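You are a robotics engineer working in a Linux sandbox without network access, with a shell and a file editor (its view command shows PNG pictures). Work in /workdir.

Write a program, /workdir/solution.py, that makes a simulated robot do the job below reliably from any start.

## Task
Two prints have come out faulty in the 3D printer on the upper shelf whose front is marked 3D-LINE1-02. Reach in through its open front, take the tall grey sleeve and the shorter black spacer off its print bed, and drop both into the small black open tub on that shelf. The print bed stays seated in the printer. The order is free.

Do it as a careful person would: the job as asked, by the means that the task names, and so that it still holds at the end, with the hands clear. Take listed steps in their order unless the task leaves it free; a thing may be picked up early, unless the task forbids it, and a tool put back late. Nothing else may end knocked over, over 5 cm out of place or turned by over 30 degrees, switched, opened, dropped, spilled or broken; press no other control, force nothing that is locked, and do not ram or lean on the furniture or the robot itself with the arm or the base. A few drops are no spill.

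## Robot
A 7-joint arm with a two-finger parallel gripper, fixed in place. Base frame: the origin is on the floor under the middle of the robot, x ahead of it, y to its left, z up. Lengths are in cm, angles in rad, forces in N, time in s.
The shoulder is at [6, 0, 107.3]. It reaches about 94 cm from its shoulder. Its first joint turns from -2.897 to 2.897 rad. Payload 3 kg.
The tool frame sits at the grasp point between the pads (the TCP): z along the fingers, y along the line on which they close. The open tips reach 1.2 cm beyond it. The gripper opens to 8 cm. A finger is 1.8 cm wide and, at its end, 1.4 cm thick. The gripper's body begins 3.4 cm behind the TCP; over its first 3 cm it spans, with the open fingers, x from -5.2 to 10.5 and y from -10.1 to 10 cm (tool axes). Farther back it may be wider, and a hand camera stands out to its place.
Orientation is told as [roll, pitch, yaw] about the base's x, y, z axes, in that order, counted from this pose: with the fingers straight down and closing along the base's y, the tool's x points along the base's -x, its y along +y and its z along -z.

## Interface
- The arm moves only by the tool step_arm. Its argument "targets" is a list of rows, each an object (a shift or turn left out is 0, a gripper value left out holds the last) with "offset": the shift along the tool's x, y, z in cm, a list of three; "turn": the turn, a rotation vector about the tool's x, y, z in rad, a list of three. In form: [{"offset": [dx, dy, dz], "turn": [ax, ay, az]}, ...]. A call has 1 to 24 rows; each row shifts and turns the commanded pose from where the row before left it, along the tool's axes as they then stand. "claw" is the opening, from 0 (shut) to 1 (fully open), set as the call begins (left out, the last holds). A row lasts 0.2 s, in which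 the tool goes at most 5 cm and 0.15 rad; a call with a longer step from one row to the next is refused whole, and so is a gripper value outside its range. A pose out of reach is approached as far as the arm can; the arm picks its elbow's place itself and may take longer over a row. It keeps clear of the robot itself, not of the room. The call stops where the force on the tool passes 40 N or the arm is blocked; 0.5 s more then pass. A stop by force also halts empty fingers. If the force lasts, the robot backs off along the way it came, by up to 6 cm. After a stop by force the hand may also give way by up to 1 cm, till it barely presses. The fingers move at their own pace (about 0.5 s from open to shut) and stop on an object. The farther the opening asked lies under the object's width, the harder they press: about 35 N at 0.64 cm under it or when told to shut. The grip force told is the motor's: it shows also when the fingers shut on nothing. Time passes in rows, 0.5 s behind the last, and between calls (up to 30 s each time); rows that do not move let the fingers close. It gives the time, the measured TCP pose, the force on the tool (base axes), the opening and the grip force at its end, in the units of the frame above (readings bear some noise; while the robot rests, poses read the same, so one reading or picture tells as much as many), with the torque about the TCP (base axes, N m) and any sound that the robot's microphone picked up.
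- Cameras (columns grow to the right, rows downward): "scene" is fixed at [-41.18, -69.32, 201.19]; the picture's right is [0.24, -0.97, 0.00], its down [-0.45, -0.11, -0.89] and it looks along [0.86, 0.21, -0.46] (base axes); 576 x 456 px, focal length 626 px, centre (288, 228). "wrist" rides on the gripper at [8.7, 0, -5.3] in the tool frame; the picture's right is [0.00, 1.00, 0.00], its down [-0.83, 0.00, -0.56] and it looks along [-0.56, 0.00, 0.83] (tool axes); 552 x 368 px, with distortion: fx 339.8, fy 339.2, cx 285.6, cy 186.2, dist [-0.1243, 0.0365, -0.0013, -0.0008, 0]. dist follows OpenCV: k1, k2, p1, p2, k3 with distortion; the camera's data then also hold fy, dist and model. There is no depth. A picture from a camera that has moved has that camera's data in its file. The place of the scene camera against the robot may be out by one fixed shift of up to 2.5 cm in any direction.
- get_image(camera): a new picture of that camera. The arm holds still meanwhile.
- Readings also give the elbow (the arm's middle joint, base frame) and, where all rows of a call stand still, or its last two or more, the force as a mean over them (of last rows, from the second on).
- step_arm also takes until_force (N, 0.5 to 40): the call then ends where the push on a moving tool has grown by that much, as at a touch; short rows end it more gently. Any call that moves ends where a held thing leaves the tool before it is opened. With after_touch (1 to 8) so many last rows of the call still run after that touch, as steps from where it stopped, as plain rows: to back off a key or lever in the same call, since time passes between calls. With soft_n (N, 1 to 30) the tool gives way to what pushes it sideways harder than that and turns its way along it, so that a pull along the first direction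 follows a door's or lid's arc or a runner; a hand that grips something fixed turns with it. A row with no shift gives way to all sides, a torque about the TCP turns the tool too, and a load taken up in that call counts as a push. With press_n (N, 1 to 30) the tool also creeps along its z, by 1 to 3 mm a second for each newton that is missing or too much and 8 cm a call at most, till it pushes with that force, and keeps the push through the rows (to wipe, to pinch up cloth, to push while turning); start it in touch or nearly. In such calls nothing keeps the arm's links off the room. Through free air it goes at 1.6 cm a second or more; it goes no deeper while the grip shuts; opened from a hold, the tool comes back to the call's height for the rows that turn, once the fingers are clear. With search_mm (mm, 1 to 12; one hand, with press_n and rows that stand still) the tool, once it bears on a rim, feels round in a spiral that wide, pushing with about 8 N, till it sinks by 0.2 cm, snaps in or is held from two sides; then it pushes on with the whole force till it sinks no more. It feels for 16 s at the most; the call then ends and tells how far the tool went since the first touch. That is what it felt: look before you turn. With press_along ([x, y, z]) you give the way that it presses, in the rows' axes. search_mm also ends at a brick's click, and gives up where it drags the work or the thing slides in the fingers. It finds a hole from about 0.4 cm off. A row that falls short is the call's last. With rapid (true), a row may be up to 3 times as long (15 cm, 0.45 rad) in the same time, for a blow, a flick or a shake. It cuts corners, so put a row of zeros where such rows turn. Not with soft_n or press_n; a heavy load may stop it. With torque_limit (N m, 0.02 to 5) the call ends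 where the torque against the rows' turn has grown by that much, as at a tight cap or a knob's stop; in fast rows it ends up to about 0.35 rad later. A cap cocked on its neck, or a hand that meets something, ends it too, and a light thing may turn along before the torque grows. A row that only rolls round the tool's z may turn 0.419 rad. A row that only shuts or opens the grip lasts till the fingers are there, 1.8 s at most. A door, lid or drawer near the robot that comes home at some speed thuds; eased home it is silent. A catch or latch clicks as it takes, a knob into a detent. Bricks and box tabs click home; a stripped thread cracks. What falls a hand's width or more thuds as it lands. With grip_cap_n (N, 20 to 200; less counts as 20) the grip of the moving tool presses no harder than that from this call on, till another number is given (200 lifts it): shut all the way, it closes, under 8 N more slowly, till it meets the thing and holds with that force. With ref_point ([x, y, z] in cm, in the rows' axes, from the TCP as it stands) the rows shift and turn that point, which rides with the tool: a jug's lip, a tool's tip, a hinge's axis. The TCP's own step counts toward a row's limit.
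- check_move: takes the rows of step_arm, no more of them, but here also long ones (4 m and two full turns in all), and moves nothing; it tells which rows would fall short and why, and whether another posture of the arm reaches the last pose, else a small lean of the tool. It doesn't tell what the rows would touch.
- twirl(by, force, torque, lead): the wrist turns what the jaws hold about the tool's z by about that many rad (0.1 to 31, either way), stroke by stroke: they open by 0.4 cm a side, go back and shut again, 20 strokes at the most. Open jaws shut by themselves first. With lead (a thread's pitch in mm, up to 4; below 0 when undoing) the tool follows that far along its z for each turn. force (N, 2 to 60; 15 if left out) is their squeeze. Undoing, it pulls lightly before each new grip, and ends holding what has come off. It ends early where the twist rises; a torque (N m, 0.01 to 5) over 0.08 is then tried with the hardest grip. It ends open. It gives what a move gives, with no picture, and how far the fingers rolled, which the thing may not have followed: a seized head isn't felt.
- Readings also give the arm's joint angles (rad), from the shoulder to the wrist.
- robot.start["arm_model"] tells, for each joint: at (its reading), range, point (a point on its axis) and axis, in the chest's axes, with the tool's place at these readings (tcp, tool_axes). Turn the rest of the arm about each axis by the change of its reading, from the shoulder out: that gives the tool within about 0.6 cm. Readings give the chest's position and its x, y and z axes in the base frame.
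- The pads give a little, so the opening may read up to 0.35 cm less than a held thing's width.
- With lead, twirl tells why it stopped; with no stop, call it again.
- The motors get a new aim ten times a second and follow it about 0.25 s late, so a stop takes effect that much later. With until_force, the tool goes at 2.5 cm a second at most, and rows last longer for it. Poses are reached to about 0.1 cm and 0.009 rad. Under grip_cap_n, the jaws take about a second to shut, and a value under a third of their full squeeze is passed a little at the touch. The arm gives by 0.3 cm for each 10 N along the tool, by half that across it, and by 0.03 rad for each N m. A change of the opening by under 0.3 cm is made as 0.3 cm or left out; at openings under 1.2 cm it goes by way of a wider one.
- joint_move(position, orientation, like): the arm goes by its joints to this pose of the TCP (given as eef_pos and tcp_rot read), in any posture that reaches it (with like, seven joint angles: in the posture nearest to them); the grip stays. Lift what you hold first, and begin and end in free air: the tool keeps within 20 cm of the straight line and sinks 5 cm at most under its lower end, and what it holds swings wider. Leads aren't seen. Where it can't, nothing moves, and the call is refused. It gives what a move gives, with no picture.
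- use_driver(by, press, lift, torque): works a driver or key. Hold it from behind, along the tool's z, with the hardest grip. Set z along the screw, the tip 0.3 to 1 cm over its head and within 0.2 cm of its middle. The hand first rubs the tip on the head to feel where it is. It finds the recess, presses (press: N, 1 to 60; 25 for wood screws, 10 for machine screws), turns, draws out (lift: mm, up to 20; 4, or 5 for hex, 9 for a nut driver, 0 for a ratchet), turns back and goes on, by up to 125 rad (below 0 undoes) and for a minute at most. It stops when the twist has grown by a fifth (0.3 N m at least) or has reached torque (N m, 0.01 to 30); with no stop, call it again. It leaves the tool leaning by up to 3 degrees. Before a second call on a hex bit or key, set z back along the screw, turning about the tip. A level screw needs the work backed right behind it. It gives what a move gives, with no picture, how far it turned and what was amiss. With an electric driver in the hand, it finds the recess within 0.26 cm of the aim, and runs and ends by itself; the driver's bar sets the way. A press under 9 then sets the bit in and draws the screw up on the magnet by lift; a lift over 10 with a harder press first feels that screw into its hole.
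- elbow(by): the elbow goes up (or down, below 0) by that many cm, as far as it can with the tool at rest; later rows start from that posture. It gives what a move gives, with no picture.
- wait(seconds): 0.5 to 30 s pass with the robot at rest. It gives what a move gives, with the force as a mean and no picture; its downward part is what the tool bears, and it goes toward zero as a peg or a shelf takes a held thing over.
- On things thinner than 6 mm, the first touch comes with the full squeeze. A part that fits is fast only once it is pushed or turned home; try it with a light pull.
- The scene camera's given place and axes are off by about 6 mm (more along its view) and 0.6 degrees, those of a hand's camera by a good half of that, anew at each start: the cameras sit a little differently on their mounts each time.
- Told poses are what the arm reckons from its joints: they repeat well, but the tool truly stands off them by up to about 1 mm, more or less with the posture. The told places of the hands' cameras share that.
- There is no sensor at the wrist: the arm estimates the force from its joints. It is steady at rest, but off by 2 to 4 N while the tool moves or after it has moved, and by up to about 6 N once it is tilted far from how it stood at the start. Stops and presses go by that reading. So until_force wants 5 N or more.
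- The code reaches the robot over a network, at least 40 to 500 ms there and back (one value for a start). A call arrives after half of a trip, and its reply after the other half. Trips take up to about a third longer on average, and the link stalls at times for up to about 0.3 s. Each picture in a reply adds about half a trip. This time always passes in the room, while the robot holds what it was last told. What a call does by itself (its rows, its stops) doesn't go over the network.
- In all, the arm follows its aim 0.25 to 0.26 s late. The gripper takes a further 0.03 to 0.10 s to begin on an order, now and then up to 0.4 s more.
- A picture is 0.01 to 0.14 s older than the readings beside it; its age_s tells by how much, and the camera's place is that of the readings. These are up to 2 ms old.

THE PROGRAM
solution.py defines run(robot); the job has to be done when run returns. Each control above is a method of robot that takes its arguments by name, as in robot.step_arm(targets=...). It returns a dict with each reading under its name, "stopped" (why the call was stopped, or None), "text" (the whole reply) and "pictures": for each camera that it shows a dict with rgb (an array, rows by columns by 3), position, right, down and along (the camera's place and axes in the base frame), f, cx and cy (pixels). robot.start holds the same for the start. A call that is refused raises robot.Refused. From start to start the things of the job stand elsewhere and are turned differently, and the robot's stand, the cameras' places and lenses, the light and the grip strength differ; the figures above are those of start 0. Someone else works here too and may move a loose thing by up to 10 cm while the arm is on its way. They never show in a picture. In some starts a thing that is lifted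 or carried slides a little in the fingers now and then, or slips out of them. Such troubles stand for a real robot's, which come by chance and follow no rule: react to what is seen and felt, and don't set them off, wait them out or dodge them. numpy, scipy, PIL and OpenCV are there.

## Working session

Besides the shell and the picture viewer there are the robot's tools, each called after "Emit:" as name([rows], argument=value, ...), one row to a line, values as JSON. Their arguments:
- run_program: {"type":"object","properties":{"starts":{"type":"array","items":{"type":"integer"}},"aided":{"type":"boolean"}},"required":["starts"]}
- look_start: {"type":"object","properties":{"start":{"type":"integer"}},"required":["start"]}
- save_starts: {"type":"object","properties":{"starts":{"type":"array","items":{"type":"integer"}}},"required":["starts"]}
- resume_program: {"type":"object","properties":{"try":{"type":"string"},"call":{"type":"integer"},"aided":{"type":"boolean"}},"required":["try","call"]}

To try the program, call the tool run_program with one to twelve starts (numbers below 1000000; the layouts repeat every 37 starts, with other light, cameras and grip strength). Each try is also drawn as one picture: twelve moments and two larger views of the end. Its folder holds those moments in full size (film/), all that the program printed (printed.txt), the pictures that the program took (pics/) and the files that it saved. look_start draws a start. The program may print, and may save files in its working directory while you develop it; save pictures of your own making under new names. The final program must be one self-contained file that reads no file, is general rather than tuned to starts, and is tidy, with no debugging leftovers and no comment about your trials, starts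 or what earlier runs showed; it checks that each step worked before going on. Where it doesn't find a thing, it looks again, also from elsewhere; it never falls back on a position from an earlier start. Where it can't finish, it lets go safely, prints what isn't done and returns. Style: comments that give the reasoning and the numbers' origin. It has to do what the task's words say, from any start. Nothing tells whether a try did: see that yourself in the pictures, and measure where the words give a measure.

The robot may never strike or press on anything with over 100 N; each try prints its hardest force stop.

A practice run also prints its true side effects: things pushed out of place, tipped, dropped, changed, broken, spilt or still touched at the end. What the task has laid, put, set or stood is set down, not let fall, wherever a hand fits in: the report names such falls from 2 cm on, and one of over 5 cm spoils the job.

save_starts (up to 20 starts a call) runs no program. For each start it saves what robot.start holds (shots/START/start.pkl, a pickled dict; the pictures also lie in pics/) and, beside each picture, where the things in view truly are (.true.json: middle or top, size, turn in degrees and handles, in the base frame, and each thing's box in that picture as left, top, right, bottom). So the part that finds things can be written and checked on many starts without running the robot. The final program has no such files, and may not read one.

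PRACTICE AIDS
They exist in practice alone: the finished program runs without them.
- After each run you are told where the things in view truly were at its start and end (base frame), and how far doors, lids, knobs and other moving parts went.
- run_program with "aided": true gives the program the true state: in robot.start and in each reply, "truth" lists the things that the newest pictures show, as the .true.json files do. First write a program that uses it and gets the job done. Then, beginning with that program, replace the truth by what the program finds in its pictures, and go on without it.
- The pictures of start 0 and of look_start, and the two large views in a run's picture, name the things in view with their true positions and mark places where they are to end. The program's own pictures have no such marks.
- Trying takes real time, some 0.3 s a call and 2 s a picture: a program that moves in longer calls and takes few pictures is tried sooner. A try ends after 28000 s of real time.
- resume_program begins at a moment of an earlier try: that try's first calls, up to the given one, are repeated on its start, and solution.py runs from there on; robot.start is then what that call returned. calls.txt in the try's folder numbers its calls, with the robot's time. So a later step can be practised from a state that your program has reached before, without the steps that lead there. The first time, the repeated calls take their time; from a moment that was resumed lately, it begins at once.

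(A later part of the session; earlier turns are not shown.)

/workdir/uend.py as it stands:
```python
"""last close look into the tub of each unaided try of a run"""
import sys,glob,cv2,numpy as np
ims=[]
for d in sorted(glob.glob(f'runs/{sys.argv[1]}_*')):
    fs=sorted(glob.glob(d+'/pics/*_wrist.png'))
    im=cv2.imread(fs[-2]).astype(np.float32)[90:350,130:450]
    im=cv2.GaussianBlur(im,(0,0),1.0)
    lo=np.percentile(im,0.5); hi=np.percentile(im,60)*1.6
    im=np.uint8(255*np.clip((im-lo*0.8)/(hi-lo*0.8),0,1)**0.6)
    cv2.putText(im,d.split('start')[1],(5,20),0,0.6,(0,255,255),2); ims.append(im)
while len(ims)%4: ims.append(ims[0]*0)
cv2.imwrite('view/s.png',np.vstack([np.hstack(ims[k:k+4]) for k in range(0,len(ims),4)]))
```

View /workdir/view/s.png

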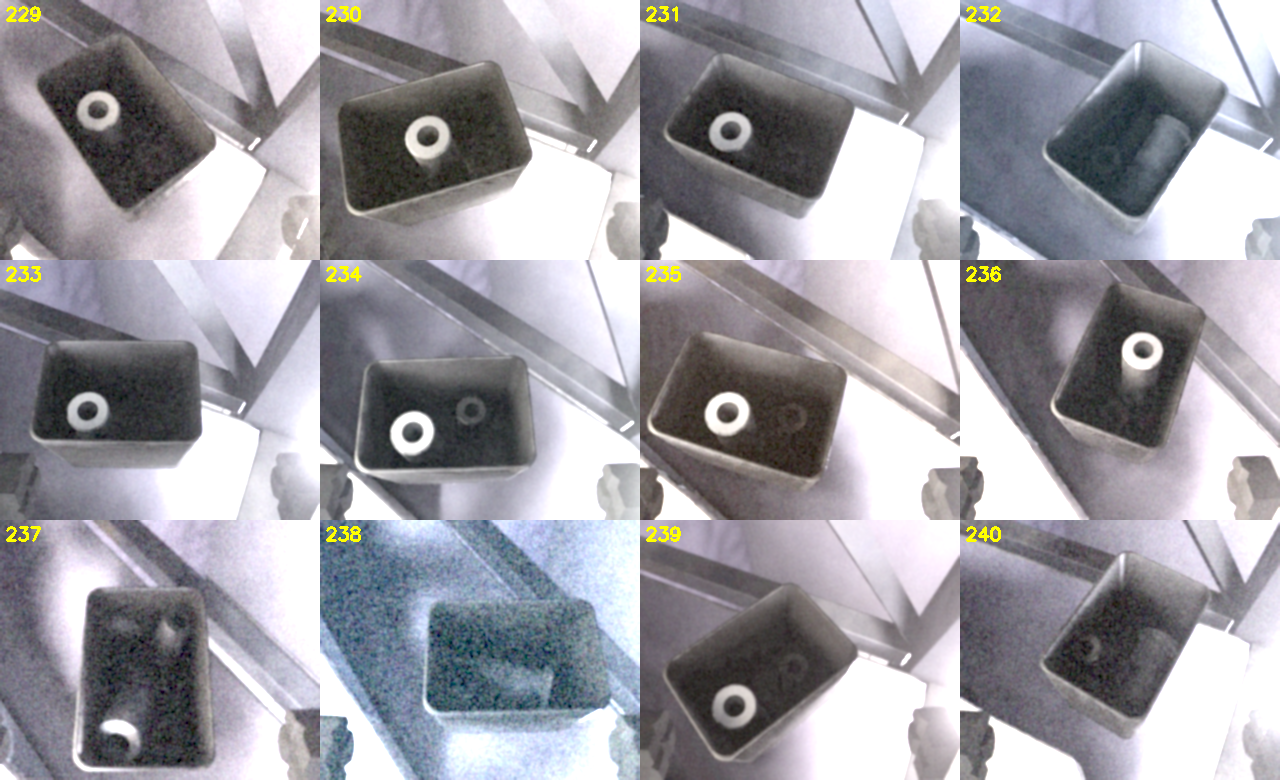

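```bash
cd /workdir && ls runs/048_start238 runs/048_start238/film; ls runs/048_start238/pics; tail -12 runs/048_start238/calls.txt | cut -c1-220
```

```text
runs/048_start238:
calls.txt
film
film.png
pics
printed.txt
solution.py

runs/048_start238/film:
00_0s.png
01_22s.png
02_29s.png
03_46s.png
04_51s.png
05_64s.png
06_70s.png
07_85s.png
08_90s.png
09_105s.png
10_111s.png
11_125s.png
000_scene.json
000_scene.png
000_wrist.json
000_wrist.png
006_wrist.json
006_wrist.png
009_wrist.json
009_wrist.png
011_wrist.json
011_wrist.png
013_wrist.json
013_wrist.png
016_wrist.json
016_wrist.png
018_wrist.json
018_wrist.png
022_wrist.json
022_wrist.png
025_wrist.json
025_wrist.png
027_wrist.json
027_wrist.png
034_wrist.json
034_wrist.png
041_wrist.json
041_wrist.png
043_wrist.json
043_wrist.png
046_wrist.json
046_wrist.png
050_wrist.json
050_wrist.png
052_wrist.json
052_wrist.png
054_wrist.json
054_wrist.png
061_wrist.json
061_wrist.png
067_wrist.json
067_wrist.png
070_wrist.json
070_wrist.png
44 97.5 s step_arm
45 100.5 s step_arm
46 105.2 s step_arm
47 105.3 s get_image
48 110.0 s step_arm
49 111.4 s step_arm
50 115.4 s step_arm
51 117.0 s step_arm
52 117.0 s get_image
53 120.1 s step_arm
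54 120.1 s get_image
55 125.3 s step_arm
```

View /workdir/runs/048_start238/film.png

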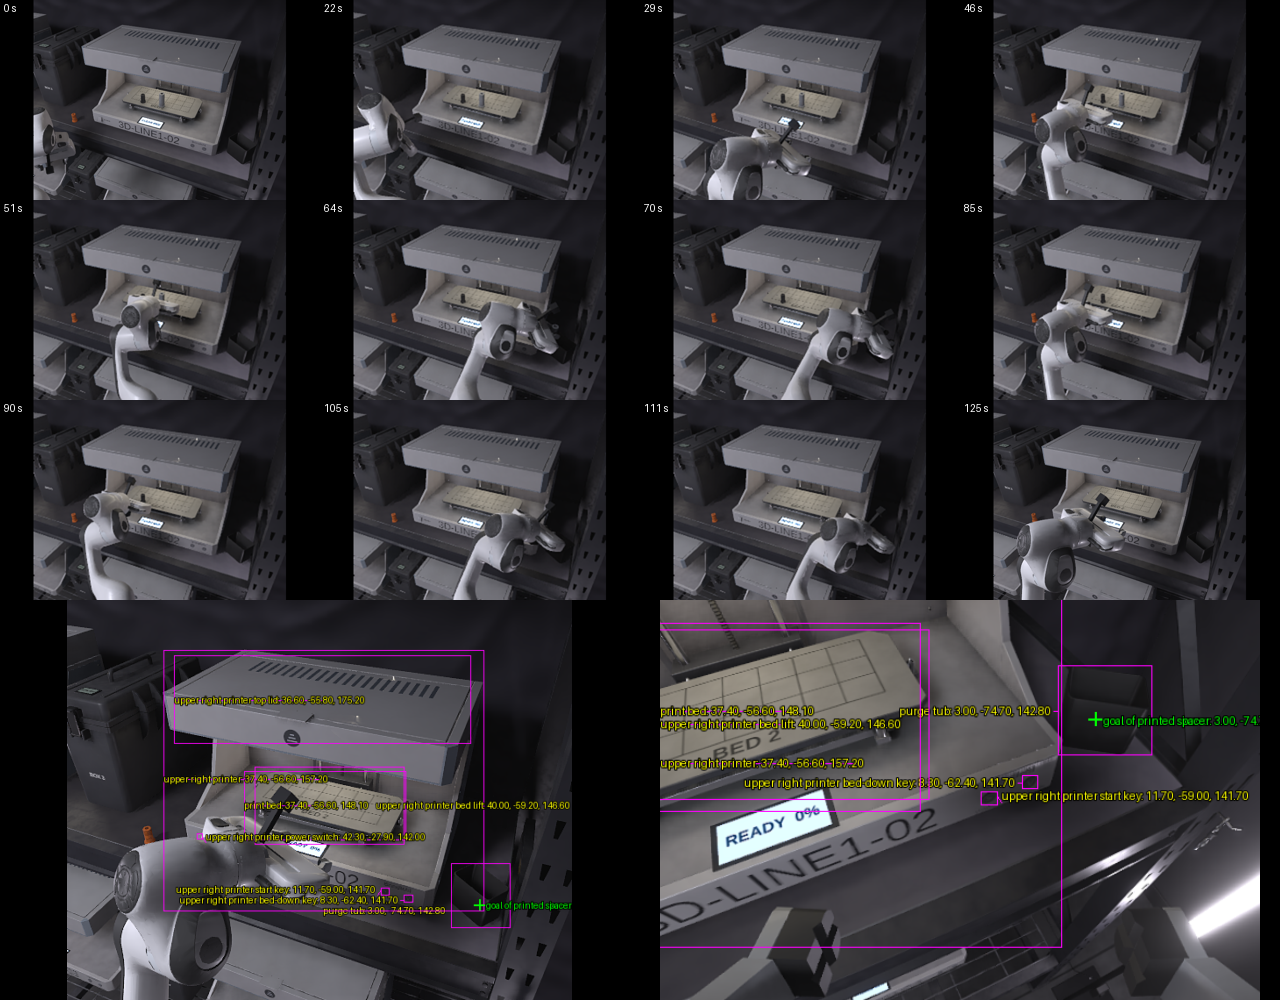

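```bash
cd /workdir && for d in runs/048_start23[0-9]; do echo $d $(grep -c get_image $d/calls.txt) $(ls $d/pics/*_wrist.png | wc -l); done; grep get_image runs/048_start238/calls.txt | cut -d' ' -f1 | xargs; cat runs/048_start238/pics/067_wrist.json | cut -c1-400
```

```text
runs/048_start230 19 20
runs/048_start231 18 19
runs/048_start232 19 20
runs/048_start233 18 19
runs/048_start234 20 21
runs/048_start235 18 19
runs/048_start236 19 20
runs/048_start237 18 19
runs/048_start238 19 20
runs/048_start239 18 19
4 6 8 10 12 14 17 19 21 26 31 33 35 38 40 42 47 52 54
{"position": [3.84, -68.04, 162.63], "right": [-0.9891, -0.1474, -0.0006], "down": [-0.1293, 0.8698, -0.4762], "along": [0.0707, -0.4709, -0.8793], "f": 339.8, "cx": 285.6, "cy": 186.2, "fy": 339.2, "dist": [-0.1243, 0.0365, -0.0013, -0.0008, 0], "model": "radial", "age_s": 0.029}
```

Emit:
run_program(starts=[241,242,243,244,245,246,247,248,249,250,251,252])

```text
start 241: the program ran to its end; ended at 171 s after 75 calls; force stops 0; side effects: none; picture: runs/049_start241/film.png
truly, at the start (base frame, cm): printed sleeve middle [47.0, 20.0, 151.7], turned -90.0 degrees; purge tub middle [41.8, -14.9, 142.8], turned -64.0 degrees; printed spacer middle [46.5, 29.0, 150.5], turned -90.0 degrees; print bed middle [51.5, 21.4, 148.1], turned -90.0 degrees; upper right printer start key middle [35.0, 1.6, 141.7], slid to -0.0 (shut 0.0, open 0.2); upper right printer bed lift middle [55.1, 21.4, 146.6], slid to -0.0 (shut -0.2, open 16.9)
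truly, at the end (base frame, cm): printed sleeve middle [42.3, -14.8, 142.5], turned -76.0 degrees; purge tub middle [41.4, -15.0, 142.8], turned -61.0 degrees; upper right printer start key middle [35.0, 1.6, 141.7], slid to -0.0 (shut 0.0, open 0.2); upper right printer bed-down key middle [35.0, -3.2, 141.7], slid to -0.0 (shut 0.0, open 0.2); print bed middle [51.5, 21.4, 148.1], turned -90.0 degrees; upper right printer top lid middle [50.3, 21.4, 175.2], turned to -0.0 degrees (shut 0.0, open 100.0); upper right printer middle [51.5, 21.4, 157.2], turned -90.0 degrees; upper right printer bed lift middle [55.1, 21.4, 146.6], slid to -0.0 (shut -0.2, open 16.9)
truly, parts that move: upper right printer start key slides from 0 (shut) to 2 (open) mm: -0 at the start, -0 to -0 on the way, -0 at the end; upper right printer bed lift slides from -2 (shut) to 169 (open) mm: -0 at the start, -0 to -0 on the way, -0 at the end; upper right printer top lid turns from 0 (shut) to 100 (open) degrees: -0 at the start, -0 to -0 on the way, -0 at the end; upper right printer bed-down key slides from 0 (shut) to 2 (open) mm: -0 at the start, -0 to -0 on the way, -0 at the end; upper right printer power switch turns from -11 (shut) to 11 (open) degrees: 11 at the start, 11 to 11 on the way, 11 at the end
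Trying again: the move ended early (stopped in row 9: the held thing left the tool; the commanded pose is now the measured one).

start 242: the program ran to its end; ended at 157 s after 61 calls; force stops 0; side effects: none; picture: runs/049_start242/film.png
truly, at the start (base frame, cm): printed sleeve middle [67.0, -5.0, 151.7], turned -90.0 degrees; purge tub middle [56.1, -41.1, 142.8], turned 170.0 degrees; printed spacer middle [66.5, 4.0, 150.5], turned -90.0 degrees; upper right printer start key middle [55.0, -23.4, 141.7], slid to -0.0 (shut 0.0, open 0.2); upper right printer bed-down key middle [55.0, -28.2, 141.7], slid to -0.0 (shut 0.0, open 0.2); print bed middle [71.5, -3.6, 148.1], turned -90.0 degrees; upper right printer bed lift middle [75.1, -3.6, 146.6], slid to -0.0 (shut -0.2, open 16.9)
truly, at the end (base frame, cm): printed sleeve middle [54.6, -41.0, 142.5], turned -113.0 degrees; purge tub middle [55.5, -40.9, 142.8], turned 169.0 degrees; upper right printer start key middle [55.0, -23.4, 141.7], slid to -0.0 (shut 0.0, open 0.2); upper right printer bed-down key middle [55.0, -28.2, 141.7], slid to -0.0 (shut 0.0, open 0.2); upper right printer top lid middle [70.3, -3.6, 175.2], turned to -0.0 degrees (shut 0.0, open 100.0); print bed middle [71.5, -3.6, 148.1], turned -90.0 degrees; upper right printer middle [71.5, -3.6, 157.2], turned -90.0 degrees; upper right printer bed lift middle [75.1, -3.6, 146.6], slid to -0.0 (shut -0.2, open 16.9)
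truly, parts that move: upper right printer start key slides from 0 (shut) to 2 (open) mm: -0 at the start, -0 to -0 on the way, -0 at the end; upper right printer bed-down key slides from 0 (shut) to 2 (open) mm: -0 at the start, -0 to -0 on the way, -0 at the end; upper right printer bed lift slides from -2 (shut) to 169 (open) mm: -0 at the start, -0 to -0 on the way, -0 at the end; upper right printer top lid turns from 0 (shut) to 100 (open) degrees: -0 at the start, -0 to -0 on the way, -0 at the end
Trying again: the black spacer is no longer where it was.

start 243: the program ran to its end; ended at 176 s after 62 calls; force stops 0; side effects: none; picture: runs/049_start243/film.png
truly, at the start (base frame, cm): printed sleeve middle [33.2, 40.3, 151.7], turned -45.0 degrees; purge tub middle [53.4, 8.7, 142.8], turned 19.0 degrees; printed spacer middle [26.5, 46.3, 150.5], turned -45.0 degrees; snap hook middle [49.9, -9.5, 130.9], turned -45.0 degrees
truly, at the end (base frame, cm): printed sleeve middle [51.9, 9.3, 142.6], turned -116.0 degrees; purge tub middle [52.9, 8.6, 142.8], turned 17.0 degrees; printed spacer middle [54.8, 6.2, 143.2], turned -111.0 degrees; upper right printer start key middle [37.8, 18.8, 141.7], slid to -0.0 (shut 0.0, open 0.2); upper right printer bed-down key middle [41.1, 15.4, 141.7], slid to -0.0 (shut 0.0, open 0.2); upper right printer top lid middle [34.6, 43.6, 175.2], turned to -0.0 degrees (shut 0.0, open 100.0); print bed middle [35.4, 44.5, 148.1], turned -45.0 degrees; upper right printer middle [35.4, 44.5, 157.2], turned -45.0 degrees; upper right printer bed lift middle [38.0, 47.0, 146.6], slid to 0.0 (shut -0.2, open 16.9)
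truly, parts that move: upper right printer top lid turns from 0 (shut) to 100 (open) degrees: -0 at the start, -0 to -0 on the way, -0 at the end; upper right printer power switch turns from -11 (shut) to 11 (open) degrees: 11 at the start, 11 to 11 on the way, 11 at the end; upper right printer bed lift slides from -2 (shut) to 169 (open) mm: -0 at the start, -0 to -0 on the way, 0 at the end; upper right printer start key slides from 0 (shut) to 2 (open) mm: -0 at the start, -0 to -0 on the way, -0 at the end; upper right printer bed-down key slides from 0 (shut) to 2 (open) mm: -0 at the start, -0 to -0 on the way, -0 at the end
Trying again: the black spacer is no longer where it was.

start 244: the program ran to its end; ended at 126 s after 52 calls; force stops 0; side effects: none; picture: runs/049_start244/film.png
truly, at the start (base frame, cm): printed sleeve middle [47.4, 19.1, 151.7], turned -45.0 degrees; purge tub middle [72.1, -8.9, 142.8], turned 140.0 degrees; printed spacer middle [40.7, 25.1, 150.5], turned -45.0 degrees; upper right printer bed-down key middle [55.3, -5.8, 141.7], slid to -0.0 (shut 0.0, open 0.2); upper right printer start key middle [51.9, -2.4, 141.7], slid to -0.0 (shut 0.0, open 0.2)
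truly, at the end (base frame, cm): printed sleeve middle [71.9, -7.7, 142.5], turned -95.0 degrees; purge tub middle [72.2, -8.9, 142.8], turned 140.0 degrees; upper right printer start key middle [51.9, -2.4, 141.7], slid to -0.0 (shut 0.0, open 0.2); upper right printer bed-down key middle [55.3, -5.8, 141.7], slid to -0.0 (shut 0.0, open 0.2); upper right printer top lid middle [48.7, 22.4, 175.2], turned to -0.0 degrees (shut 0.0, open 100.0); print bed middle [49.6, 23.3, 148.1], turned -45.0 degrees; upper right printer middle [49.6, 23.3, 157.2], turned -45.0 degrees; upper right printer bed lift middle [52.1, 25.8, 146.6], slid to -0.0 (shut -0.2, open 16.9); upper right printer power switch middle [20.8, 28.2, 142.0], turned to 11.0 degrees (shut -11.0, open 11.0)
truly, parts that move: upper right printer bed-down key slides from 0 (shut) to 2 (open) mm: -0 at the start, -0 to -0 on the way, -0 at the end; upper right printer start key slides from 0 (shut) to 2 (open) mm: -0 at the start, -0 to -0 on the way, -0 at the end; upper right printer top lid turns from 0 (shut) to 100 (open) degrees: -0 at the start, -0 to -0 on the way, -0 at the end; upper right printer power switch turns from -11 (shut) to 11 (open) degrees: 11 at the start, 11 to 11 on the way, 11 at the end; upper right printer bed lift slides from -2 (shut) to 169 (open) mm: -0 at the start, -0 to -0 on the way, -0 at the end

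start 245: the program ran to its end; ended at 140 s after 52 calls; force stops 0; side effects: none; picture: runs/049_start245/film.png
truly, at the start (base frame, cm): printed sleeve middle [77.0, -5.0, 151.7], turned -90.0 degrees; purge tub middle [69.7, -39.0, 142.8], turned -2.0 degrees; printed spacer middle [76.5, 4.0, 150.5], turned -90.0 degrees; upper right printer start key middle [65.0, -23.4, 141.7], slid to -0.0 (shut 0.0, open 0.2); upper right printer bed-down key middle [65.0, -28.2, 141.7], slid to -0.0 (shut 0.0, open 0.2); upper right printer power switch middle [64.7, 20.2, 142.0], turned to 11.0 degrees (shut -11.0, open 11.0); print bed middle [81.5, -3.6, 148.1], turned -90.0 degrees; upper right printer bed lift middle [85.1, -3.6, 146.6], slid to -0.0 (shut -0.2, open 16.9); printed spacer middle [62.0, 33.0, 140.9], turned -90.0 degrees
truly, at the end (base frame, cm): printed sleeve middle [69.2, -38.7, 142.5], turned -85.0 degrees; purge tub middle [69.5, -39.0, 142.8], turned -3.0 degrees; printed spacer middle [69.0, -41.5, 141.3], turned -159.0 degrees; upper right printer start key middle [65.0, -23.4, 141.7], slid to -0.0 (shut 0.0, open 0.2); upper right printer bed-down key middle [65.0, -28.2, 141.7], slid to -0.0 (shut 0.0, open 0.2); upper right printer top lid middle [80.3, -3.6, 175.2], turned to -0.0 degrees (shut 0.0, open 100.0); print bed middle [81.5, -3.6, 148.1], turned -90.0 degrees; upper right printer middle [81.5, -3.6, 157.2], turned -90.0 degrees; upper right printer bed lift middle [85.1, -3.6, 146.6], slid to -0.0 (shut -0.2, open 16.9)
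truly, parts that move: upper right printer start key slides from 0 (shut) to 2 (open) mm: -0 at the start, -0 to -0 on the way, -0 at the end; upper right printer bed-down key slides from 0 (shut) to 2 (open) mm: -0 at the start, -0 to -0 on the way, -0 at the end; upper right printer power switch turns from -11 (shut) to 11 (open) degrees: 11 at the start, 11 to 11 on the way, 11 at the end; upper right printer bed lift slides from -2 (shut) to 169 (open) mm: -0 at the start, -0.1 to -0 on the way, -0 at the end; upper right printer top lid turns from 0 (shut) to 100 (open) degrees: -0 at the start, -0 to -0 on the way, -0 at the end

start 246: the program ran to its end; ended at 146 s after 60 calls; force stops 0; side effects: none; picture: runs/049_start246/film.png
truly, at the start (base frame, cm): printed sleeve middle [67.0, -10.0, 151.7], turned -90.0 degrees; purge tub middle [60.0, -44.9, 142.8], turned -128.0 degrees; printed spacer middle [66.5, -1.0, 150.5], turned -90.0 degrees; upper right printer power switch middle [54.7, 15.2, 142.0], turned to 11.0 degrees (shut -11.0, open 11.0); printed spacer middle [52.0, 28.0, 140.9], turned -90.0 degrees; upper right printer start key middle [55.0, -28.4, 141.7], slid to -0.0 (shut 0.0, open 0.2); print bed middle [71.5, -8.6, 148.1], turned -90.0 degrees
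truly, at the end (base frame, cm): printed sleeve middle [59.7, -43.9, 142.5], turned -135.0 degrees; purge tub middle [59.3, -44.2, 142.8], turned -128.0 degrees; printed spacer middle [60.7, -46.6, 141.5], turned -166.0 degrees; upper right printer start key middle [55.0, -28.4, 141.7], slid to -0.0 (shut 0.0, open 0.2); upper right printer bed-down key middle [55.0, -33.2, 141.7], slid to -0.0 (shut 0.0, open 0.2); upper right printer top lid middle [70.3, -8.6, 175.2], turned to -0.0 degrees (shut 0.0, open 100.0); print bed middle [71.5, -8.6, 148.1], turned -90.0 degrees; upper right printer middle [71.5, -8.6, 157.2], turned -90.0 degrees; upper right printer bed lift middle [75.1, -8.6, 146.6], slid to -0.0 (shut -0.2, open 16.9); upper right printer power switch middle [54.7, 15.2, 142.0], turned to 11.0 degrees (shut -11.0, open 11.0)
truly, parts that move: upper right printer power switch turns from -11 (shut) to 11 (open) degrees: 11 at the start, 11 to 11 on the way, 11 at the end; upper right printer start key slides from 0 (shut) to 2 (open) mm: -0 at the start, -0 to -0 on the way, -0 at the end; upper right printer bed lift slides from -2 (shut) to 169 (open) mm: -0 at the start, -0 to -0 on the way, -0 at the end; upper right printer bed-down key slides from 0 (shut) to 2 (open) mm: -0 at the start, -0 to -0 on the way, -0 at the end; upper right printer top lid turns from 0 (shut) to 100 (open) degrees: -0 at the start, -0 to -0 on the way, -0 at the end
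Trying again: the black spacer is no longer where it was.

start 247: the program ran to its end; ended at 159 s after 65 calls; force stops 0; side effects: none; picture: runs/049_start247/film.png
truly, at the start (base frame, cm): printed sleeve middle [72.0, -5.0, 151.7], turned -90.0 degrees; purge tub middle [61.2, -42.0, 142.8], turned -169.0 degrees; printed spacer middle [71.5, 4.0, 150.5], turned -90.0 degrees; upper right printer start key middle [60.0, -23.4, 141.7], slid to -0.0 (shut 0.0, open 0.2); upper right printer bed-down key middle [60.0, -28.2, 141.7], slid to -0.0 (shut 0.0, open 0.2); upper right printer power switch middle [59.7, 20.2, 142.0], turned to 11.0 degrees (shut -11.0, open 11.0); print bed middle [76.5, -3.6, 148.1], turned -90.0 degrees; upper right printer bed lift middle [80.1, -3.6, 146.6], slid to -0.0 (shut -0.2, open 16.9); upper right printer middle [76.5, -3.6, 157.2], turned -90.0 degrees; printed spacer middle [57.0, 33.0, 140.9], turned -90.0 degrees
truly, at the end (base frame, cm): printed sleeve middle [60.9, -42.0, 142.5], turned -154.0 degrees; purge tub middle [61.0, -40.7, 142.8], turned -169.0 degrees; printed spacer middle [60.0, -38.5, 141.3], turned -157.0 degrees; upper right printer start key middle [60.0, -23.4, 141.7], slid to -0.0 (shut 0.0, open 0.2); upper right printer bed-down key middle [60.0, -28.2, 141.7], slid to -0.0 (shut 0.0, open 0.2); upper right printer top lid middle [75.3, -3.6, 175.2], turned to -0.0 degrees (shut 0.0, open 100.0); print bed middle [76.5, -3.6, 148.1], turned -90.0 degrees; upper right printer middle [76.5, -3.6, 157.2], turned -90.0 degrees; upper right printer bed lift middle [80.1, -3.6, 146.6], slid to -0.0 (shut -0.2, open 16.9); upper right printer power switch middle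 [59.7, 20.2, 142.0], turned to 11.0 degrees (shut -11.0, open 11.0)
truly, parts that move: upper right printer start key slides from 0 (shut) to 2 (open) mm: -0 at the start, -0 to -0 on the way, -0 at the end; upper right printer bed-down key slides from 0 (shut) to 2 (open) mm: -0 at the start, -0 to -0 on the way, -0 at the end; upper right printer power switch turns from -11 (shut) to 11 (open) degrees: 11 at the start, 11 to 11 on the way, 11 at the end; upper right printer bed lift slides from -2 (shut) to 169 (open) mm: -0 at the start, -0 to -0 on the way, -0 at the end; upper right printer top lid turns from 0 (shut) to 100 (open) degrees: -0 at the start, -0 to -0 on the way, -0 at the end
Trying again: the black spacer is no longer where it was.

start 248: the program ran to its end; ended at 127 s after 52 calls; force stops 0; side effects: none; picture: runs/049_start248/film.png
truly, at the start (base frame, cm): printed sleeve middle [54.4, -40.3, 151.7], turned -135.0 degrees; purge tub middle [26.7, -62.6, 142.8], turned 43.0 degrees; printed spacer middle [60.5, -33.6, 150.5], turned -135.0 degrees
truly, at the end (base frame, cm): printed sleeve middle [26.8, -60.6, 142.5], turned 167.0 degrees; purge tub middle [26.8, -62.1, 142.8], turned 45.0 degrees; upper right printer start key middle [32.9, -44.8, 141.7], slid to -0.0 (shut 0.0, open 0.2); upper right printer bed-down key middle [29.6, -48.2, 141.7], slid to -0.0 (shut 0.0, open 0.2); upper right printer top lid middle [57.8, -41.6, 175.2], turned to -0.0 degrees (shut 0.0, open 100.0); print bed middle [58.6, -42.5, 148.1], turned -135.0 degrees; upper right printer middle [58.6, -42.5, 157.2], turned -135.0 degrees; upper right printer bed lift middle [61.2, -45.1, 146.6], slid to -0.0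 (shut -0.2, open 16.9)
truly, parts that move: upper right printer bed lift slides from -2 (shut) to 169 (open) mm: -0 at the start, -0 to -0 on the way, -0 at the end; upper right printer top lid turns from 0 (shut) to 100 (open) degrees: -0 at the start, -0 to -0 on the way, -0 at the end; upper right printer start key slides from 0 (shut) to 2 (open) mm: -0 at the start, -0 to -0 on the way, -0 at the end; upper right printer bed-down key slides from 0 (shut) to 2 (open) mm: -0 at the start, -0 to -0 on the way, -0 at the end

start 249: the program ran to its end; ended at 125 s after 53 calls; force stops 0; side effects: none; picture: runs/049_start249/film.png
truly, at the start (base frame, cm): printed sleeve middle [62.0, -5.0, 151.7], turned -90.0 degrees; purge tub middle [53.8, -42.4, 142.8], turned 32.0 degrees; printed spacer middle [61.5, 4.0, 150.5], turned -90.0 degrees; upper right printer start key middle [50.0, -23.4, 141.7], slid to -0.0 (shut 0.0, open 0.2); upper right printer bed-down key middle [50.0, -28.2, 141.7], slid to -0.0 (shut 0.0, open 0.2); print bed middle [66.5, -3.6, 148.1], turned -90.0 degrees; upper right printer bed lift middle [70.1, -3.6, 146.6], slid to -0.0 (shut -0.2, open 16.9); upper right printer middle [66.5, -3.6, 157.2], turned -90.0 degrees
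truly, at the end (base frame, cm): printed sleeve middle [56.5, -42.9, 142.5], turned -137.0 degrees; purge tub middle [54.9, -42.1, 142.8], turned 34.0 degrees; upper right printer start key middle [50.0, -23.4, 141.7], slid to -0.0 (shut 0.0, open 0.2); upper right printer bed-down key middle [50.0, -28.2, 141.7], slid to -0.0 (shut 0.0, open 0.2); upper right printer top lid middle [65.3, -3.6, 175.2], turned to -0.0 degrees (shut 0.0, open 100.0); print bed middle [66.5, -3.6, 148.1], turned -90.0 degrees; upper right printer middle [66.5, -3.6, 157.2], turned -90.0 degrees; upper right printer bed lift middle [70.1, -3.6, 146.6], slid to -0.0 (shut -0.2, open 16.9)
truly, parts that move: upper right printer start key slides from 0 (shut) to 2 (open) mm: -0 at the start, -0 to -0 on the way, -0 at the end; upper right printer bed-down key slides from 0 (shut) to 2 (open) mm: -0 at the start, -0 to -0 on the way, -0 at the end; upper right printer bed lift slides from -2 (shut) to 169 (open) mm: -0 at the start, -0 to -0 on the way, -0 at the end; upper right printer top lid turns from 0 (shut) to 100 (open) degrees: -0 at the start, -0 to -0 on the way, -0 at the end; upper right printer power switch turns from -11 (shut) to 11 (open) degrees: 11 at the start, 11 to 11 on the way, 11 at the end

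start 250: the program ran to its end; ended at 172 s after 70 calls; force stops 0; side effects: none; picture: runs/049_start250/film.png
truly, at the start (base frame, cm): printed sleeve middle [33.2, -54.4, 151.7], turned -135.0 degrees; purge tub middle [-0.1, -75.0, 142.8], turned -119.0 degrees
truly, at the end (base frame, cm): printed sleeve middle [2.9, -74.9, 142.5], turned -167.0 degrees; purge tub middle [0.8, -74.4, 142.8], turned -118.0 degrees; upper right printer start key middle [11.7, -59.0, 141.7], slid to -0.0 (shut 0.0, open 0.2); upper right printer bed-down key middle [8.3, -62.4, 141.7], slid to -0.0 (shut 0.0, open 0.2); print bed middle [37.4, -56.6, 148.1], turned -135.0 degrees; upper right printer middle [37.4, -56.6, 157.2], turned -135.0 degrees; upper right printer bed lift middle [40.0, -59.2, 146.6], slid to -0.0 (shut -0.2, open 16.9)
truly, parts that move: upper right dry box latch turns from 0 (shut) to 80 (open) degrees: 0 at the start, 0 to 0 on the way, 0 at the end; upper right printer start key slides from 0 (shut) to 2 (open) mm: -0 at the start, -0 to -0 on the way, -0 at the end; upper right printer bed-down key slides from 0 (shut) to 2 (open) mm: -0 at the start, -0 to -0 on the way, -0 at the end; upper right printer bed lift slides from -2 (shut) to 169 (open) mm: -0 at the start, -0 to -0 on the way, -0 at the end; upper right printer power switch turns from -11 (shut) to 11 (open) degrees: 11 at the start, 11 to 11 on the way, 11 at the end
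Trying again: the move ended early (stopped in row 9: the held thing left the tool; the commanded pose is now the measured one).

start 251: the program ran to its end; ended at 126 s after 52 calls; force stops 0; side effects: none; picture: runs/049_start251/film.png
truly, at the start (base frame, cm): printed sleeve middle [54.4, 47.4, 151.7], turned -45.0 degrees; purge tub middle [71.7, 15.0, 142.8], turned 177.0 degrees; printed spacer middle [47.7, 53.4, 150.5], turned -45.0 degrees; snap hook middle [71.1, -2.4, 130.9], turned -45.0 degrees; upper right printer bed-down key middle [62.4, 22.5, 141.7], slid to -0.0 (shut 0.0, open 0.2); upper right printer start key middle [59.0, 25.9, 141.7], slid to -0.0 (shut 0.0, open 0.2)
truly, at the end (base frame, cm): printed sleeve middle [70.2, 16.8, 142.5], turned -98.0 degrees; purge tub middle [70.6, 15.2, 142.8], turned 176.0 degrees; upper right printer start key middle [59.0, 25.9, 141.7], slid to -0.0 (shut 0.0, open 0.2); upper right printer bed-down key middle [62.4, 22.5, 141.7], slid to -0.0 (shut 0.0, open 0.2); upper right printer top lid middle [55.8, 50.7, 175.2], turned to -0.0 degrees (shut 0.0, open 100.0); print bed middle [56.6, 51.5, 148.1], turned -45.0 degrees; upper right printer middle [56.6, 51.5, 157.2], turned -45.0 degrees; upper right printer bed lift middle [59.2, 54.1, 146.6], slid to -0.0 (shut -0.2, open 16.9)
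truly, parts that move: upper right printer bed-down key slides from 0 (shut) to 2 (open) mm: -0 at the start, -0 to -0 on the way, -0 at the end; upper right printer start key slides from 0 (shut) to 2 (open) mm: -0 at the start, -0 to -0 on the way, -0 at the end; upper right printer bed lift slides from -2 (shut) to 169 (open) mm: -0 at the start, -0 to -0 on the way, -0 at the end; upper right printer top lid turns from 0 (shut) to 100 (open) degrees: -0 at the start, -0 to -0 on the way, -0 at the end

start 252: the program ran to its end; ended at 134 s after 55 calls; force stops 0; side effects: none; picture: runs/049_start252/film.png
truly, at the start (base frame, cm): printed sleeve middle [57.0, -10.0, 151.7], turned -90.0 degrees; purge tub middle [49.0, -46.7, 142.8], turned 3.0 degrees; printed spacer middle [56.5, -1.0, 150.5], turned -90.0 degrees; upper right printer power switch middle [44.7, 15.2, 142.0], turned to 11.0 degrees (shut -11.0, open 11.0); printed spacer middle [42.0, 28.0, 140.9], turned -90.0 degrees
truly, at the end (base frame, cm): printed sleeve middle [49.8, -45.8, 142.7], turned -158.0 degrees; purge tub middle [49.0, -45.8, 142.8], turned 6.0 degrees; upper right printer start key middle [45.0, -28.4, 141.7], slid to -0.0 (shut 0.0, open 0.2); upper right printer bed-down key middle [45.0, -33.2, 141.7], slid to -0.0 (shut 0.0, open 0.2); upper right printer top lid middle [60.3, -8.6, 175.2], turned to -0.0 degrees (shut 0.0, open 100.0); print bed middle [61.5, -8.6, 148.1], turned -90.0 degrees; upper right printer middle [61.5, -8.6, 157.2], turned -90.0 degrees; upper right printer bed lift middle [65.1, -8.6, 146.6], slid to -0.0 (shut -0.2, open 16.9); upper right printer power switch middle [44.7, 15.2, 142.0], turned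 to 11.0 degrees (shut -11.0, open 11.0)
truly, parts that move: upper right printer power switch turns from -11 (shut) to 11 (open) degrees: 11 at the start, 11 to 11 on the way, 11 at the end; upper right printer bed lift slides from -2 (shut) to 169 (open) mm: -0 at the start, -0 to -0 on the way, -0 at the end; upper right printer start key slides from 0 (shut) to 2 (open) mm: -0 at the start, -0 to -0 on the way, -0 at the end; upper right printer top lid turns from 0 (shut) to 100 (open) degrees: -0 at the start, -0 to -0 on the way, -0 at the end; upper right printer bed-down key slides from 0 (shut) to 2 (open) mm: -0 at the start, -0 to -0 on the way, -0 at the end
```

```bash
cd /workdir && python uend.py 049; cat upics.py; for s in 241 250; do ls runs/049_start$s/pics/*_wrist.png | wc -l; done
```

```text
"""sheet of pictures of an unaided run: upics.py <run dir> idx,idx (negative from the end)"""
import sys,glob,cv2,numpy as np
def load(f,g=0.5):
    im=cv2.imread(f).astype(np.float32)/255
    return np.uint8(255*np.clip(im**g*1.05,0,1))
ims=[]
for spec in sys.argv[1:]:
    d,idx=spec.split(':')
    fs=sorted(glob.glob(f'runs/*{d}/pics/*_wrist.png'))
    for i in map(int,idx.split(',')):
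        im=load(fs[i]); cv2.putText(im,f"{d} {fs[i].split('/')[-1][:3]}",(5,20),0,0.6,(0,255,255),2); ims.append(im)
while len(ims)%3: ims.append(ims[0]*0)
cv2.imwrite('view/s.png',np.vstack([np.hstack(ims[k:k+3]) for k in range(0,len(ims),3)]))
26
24
```

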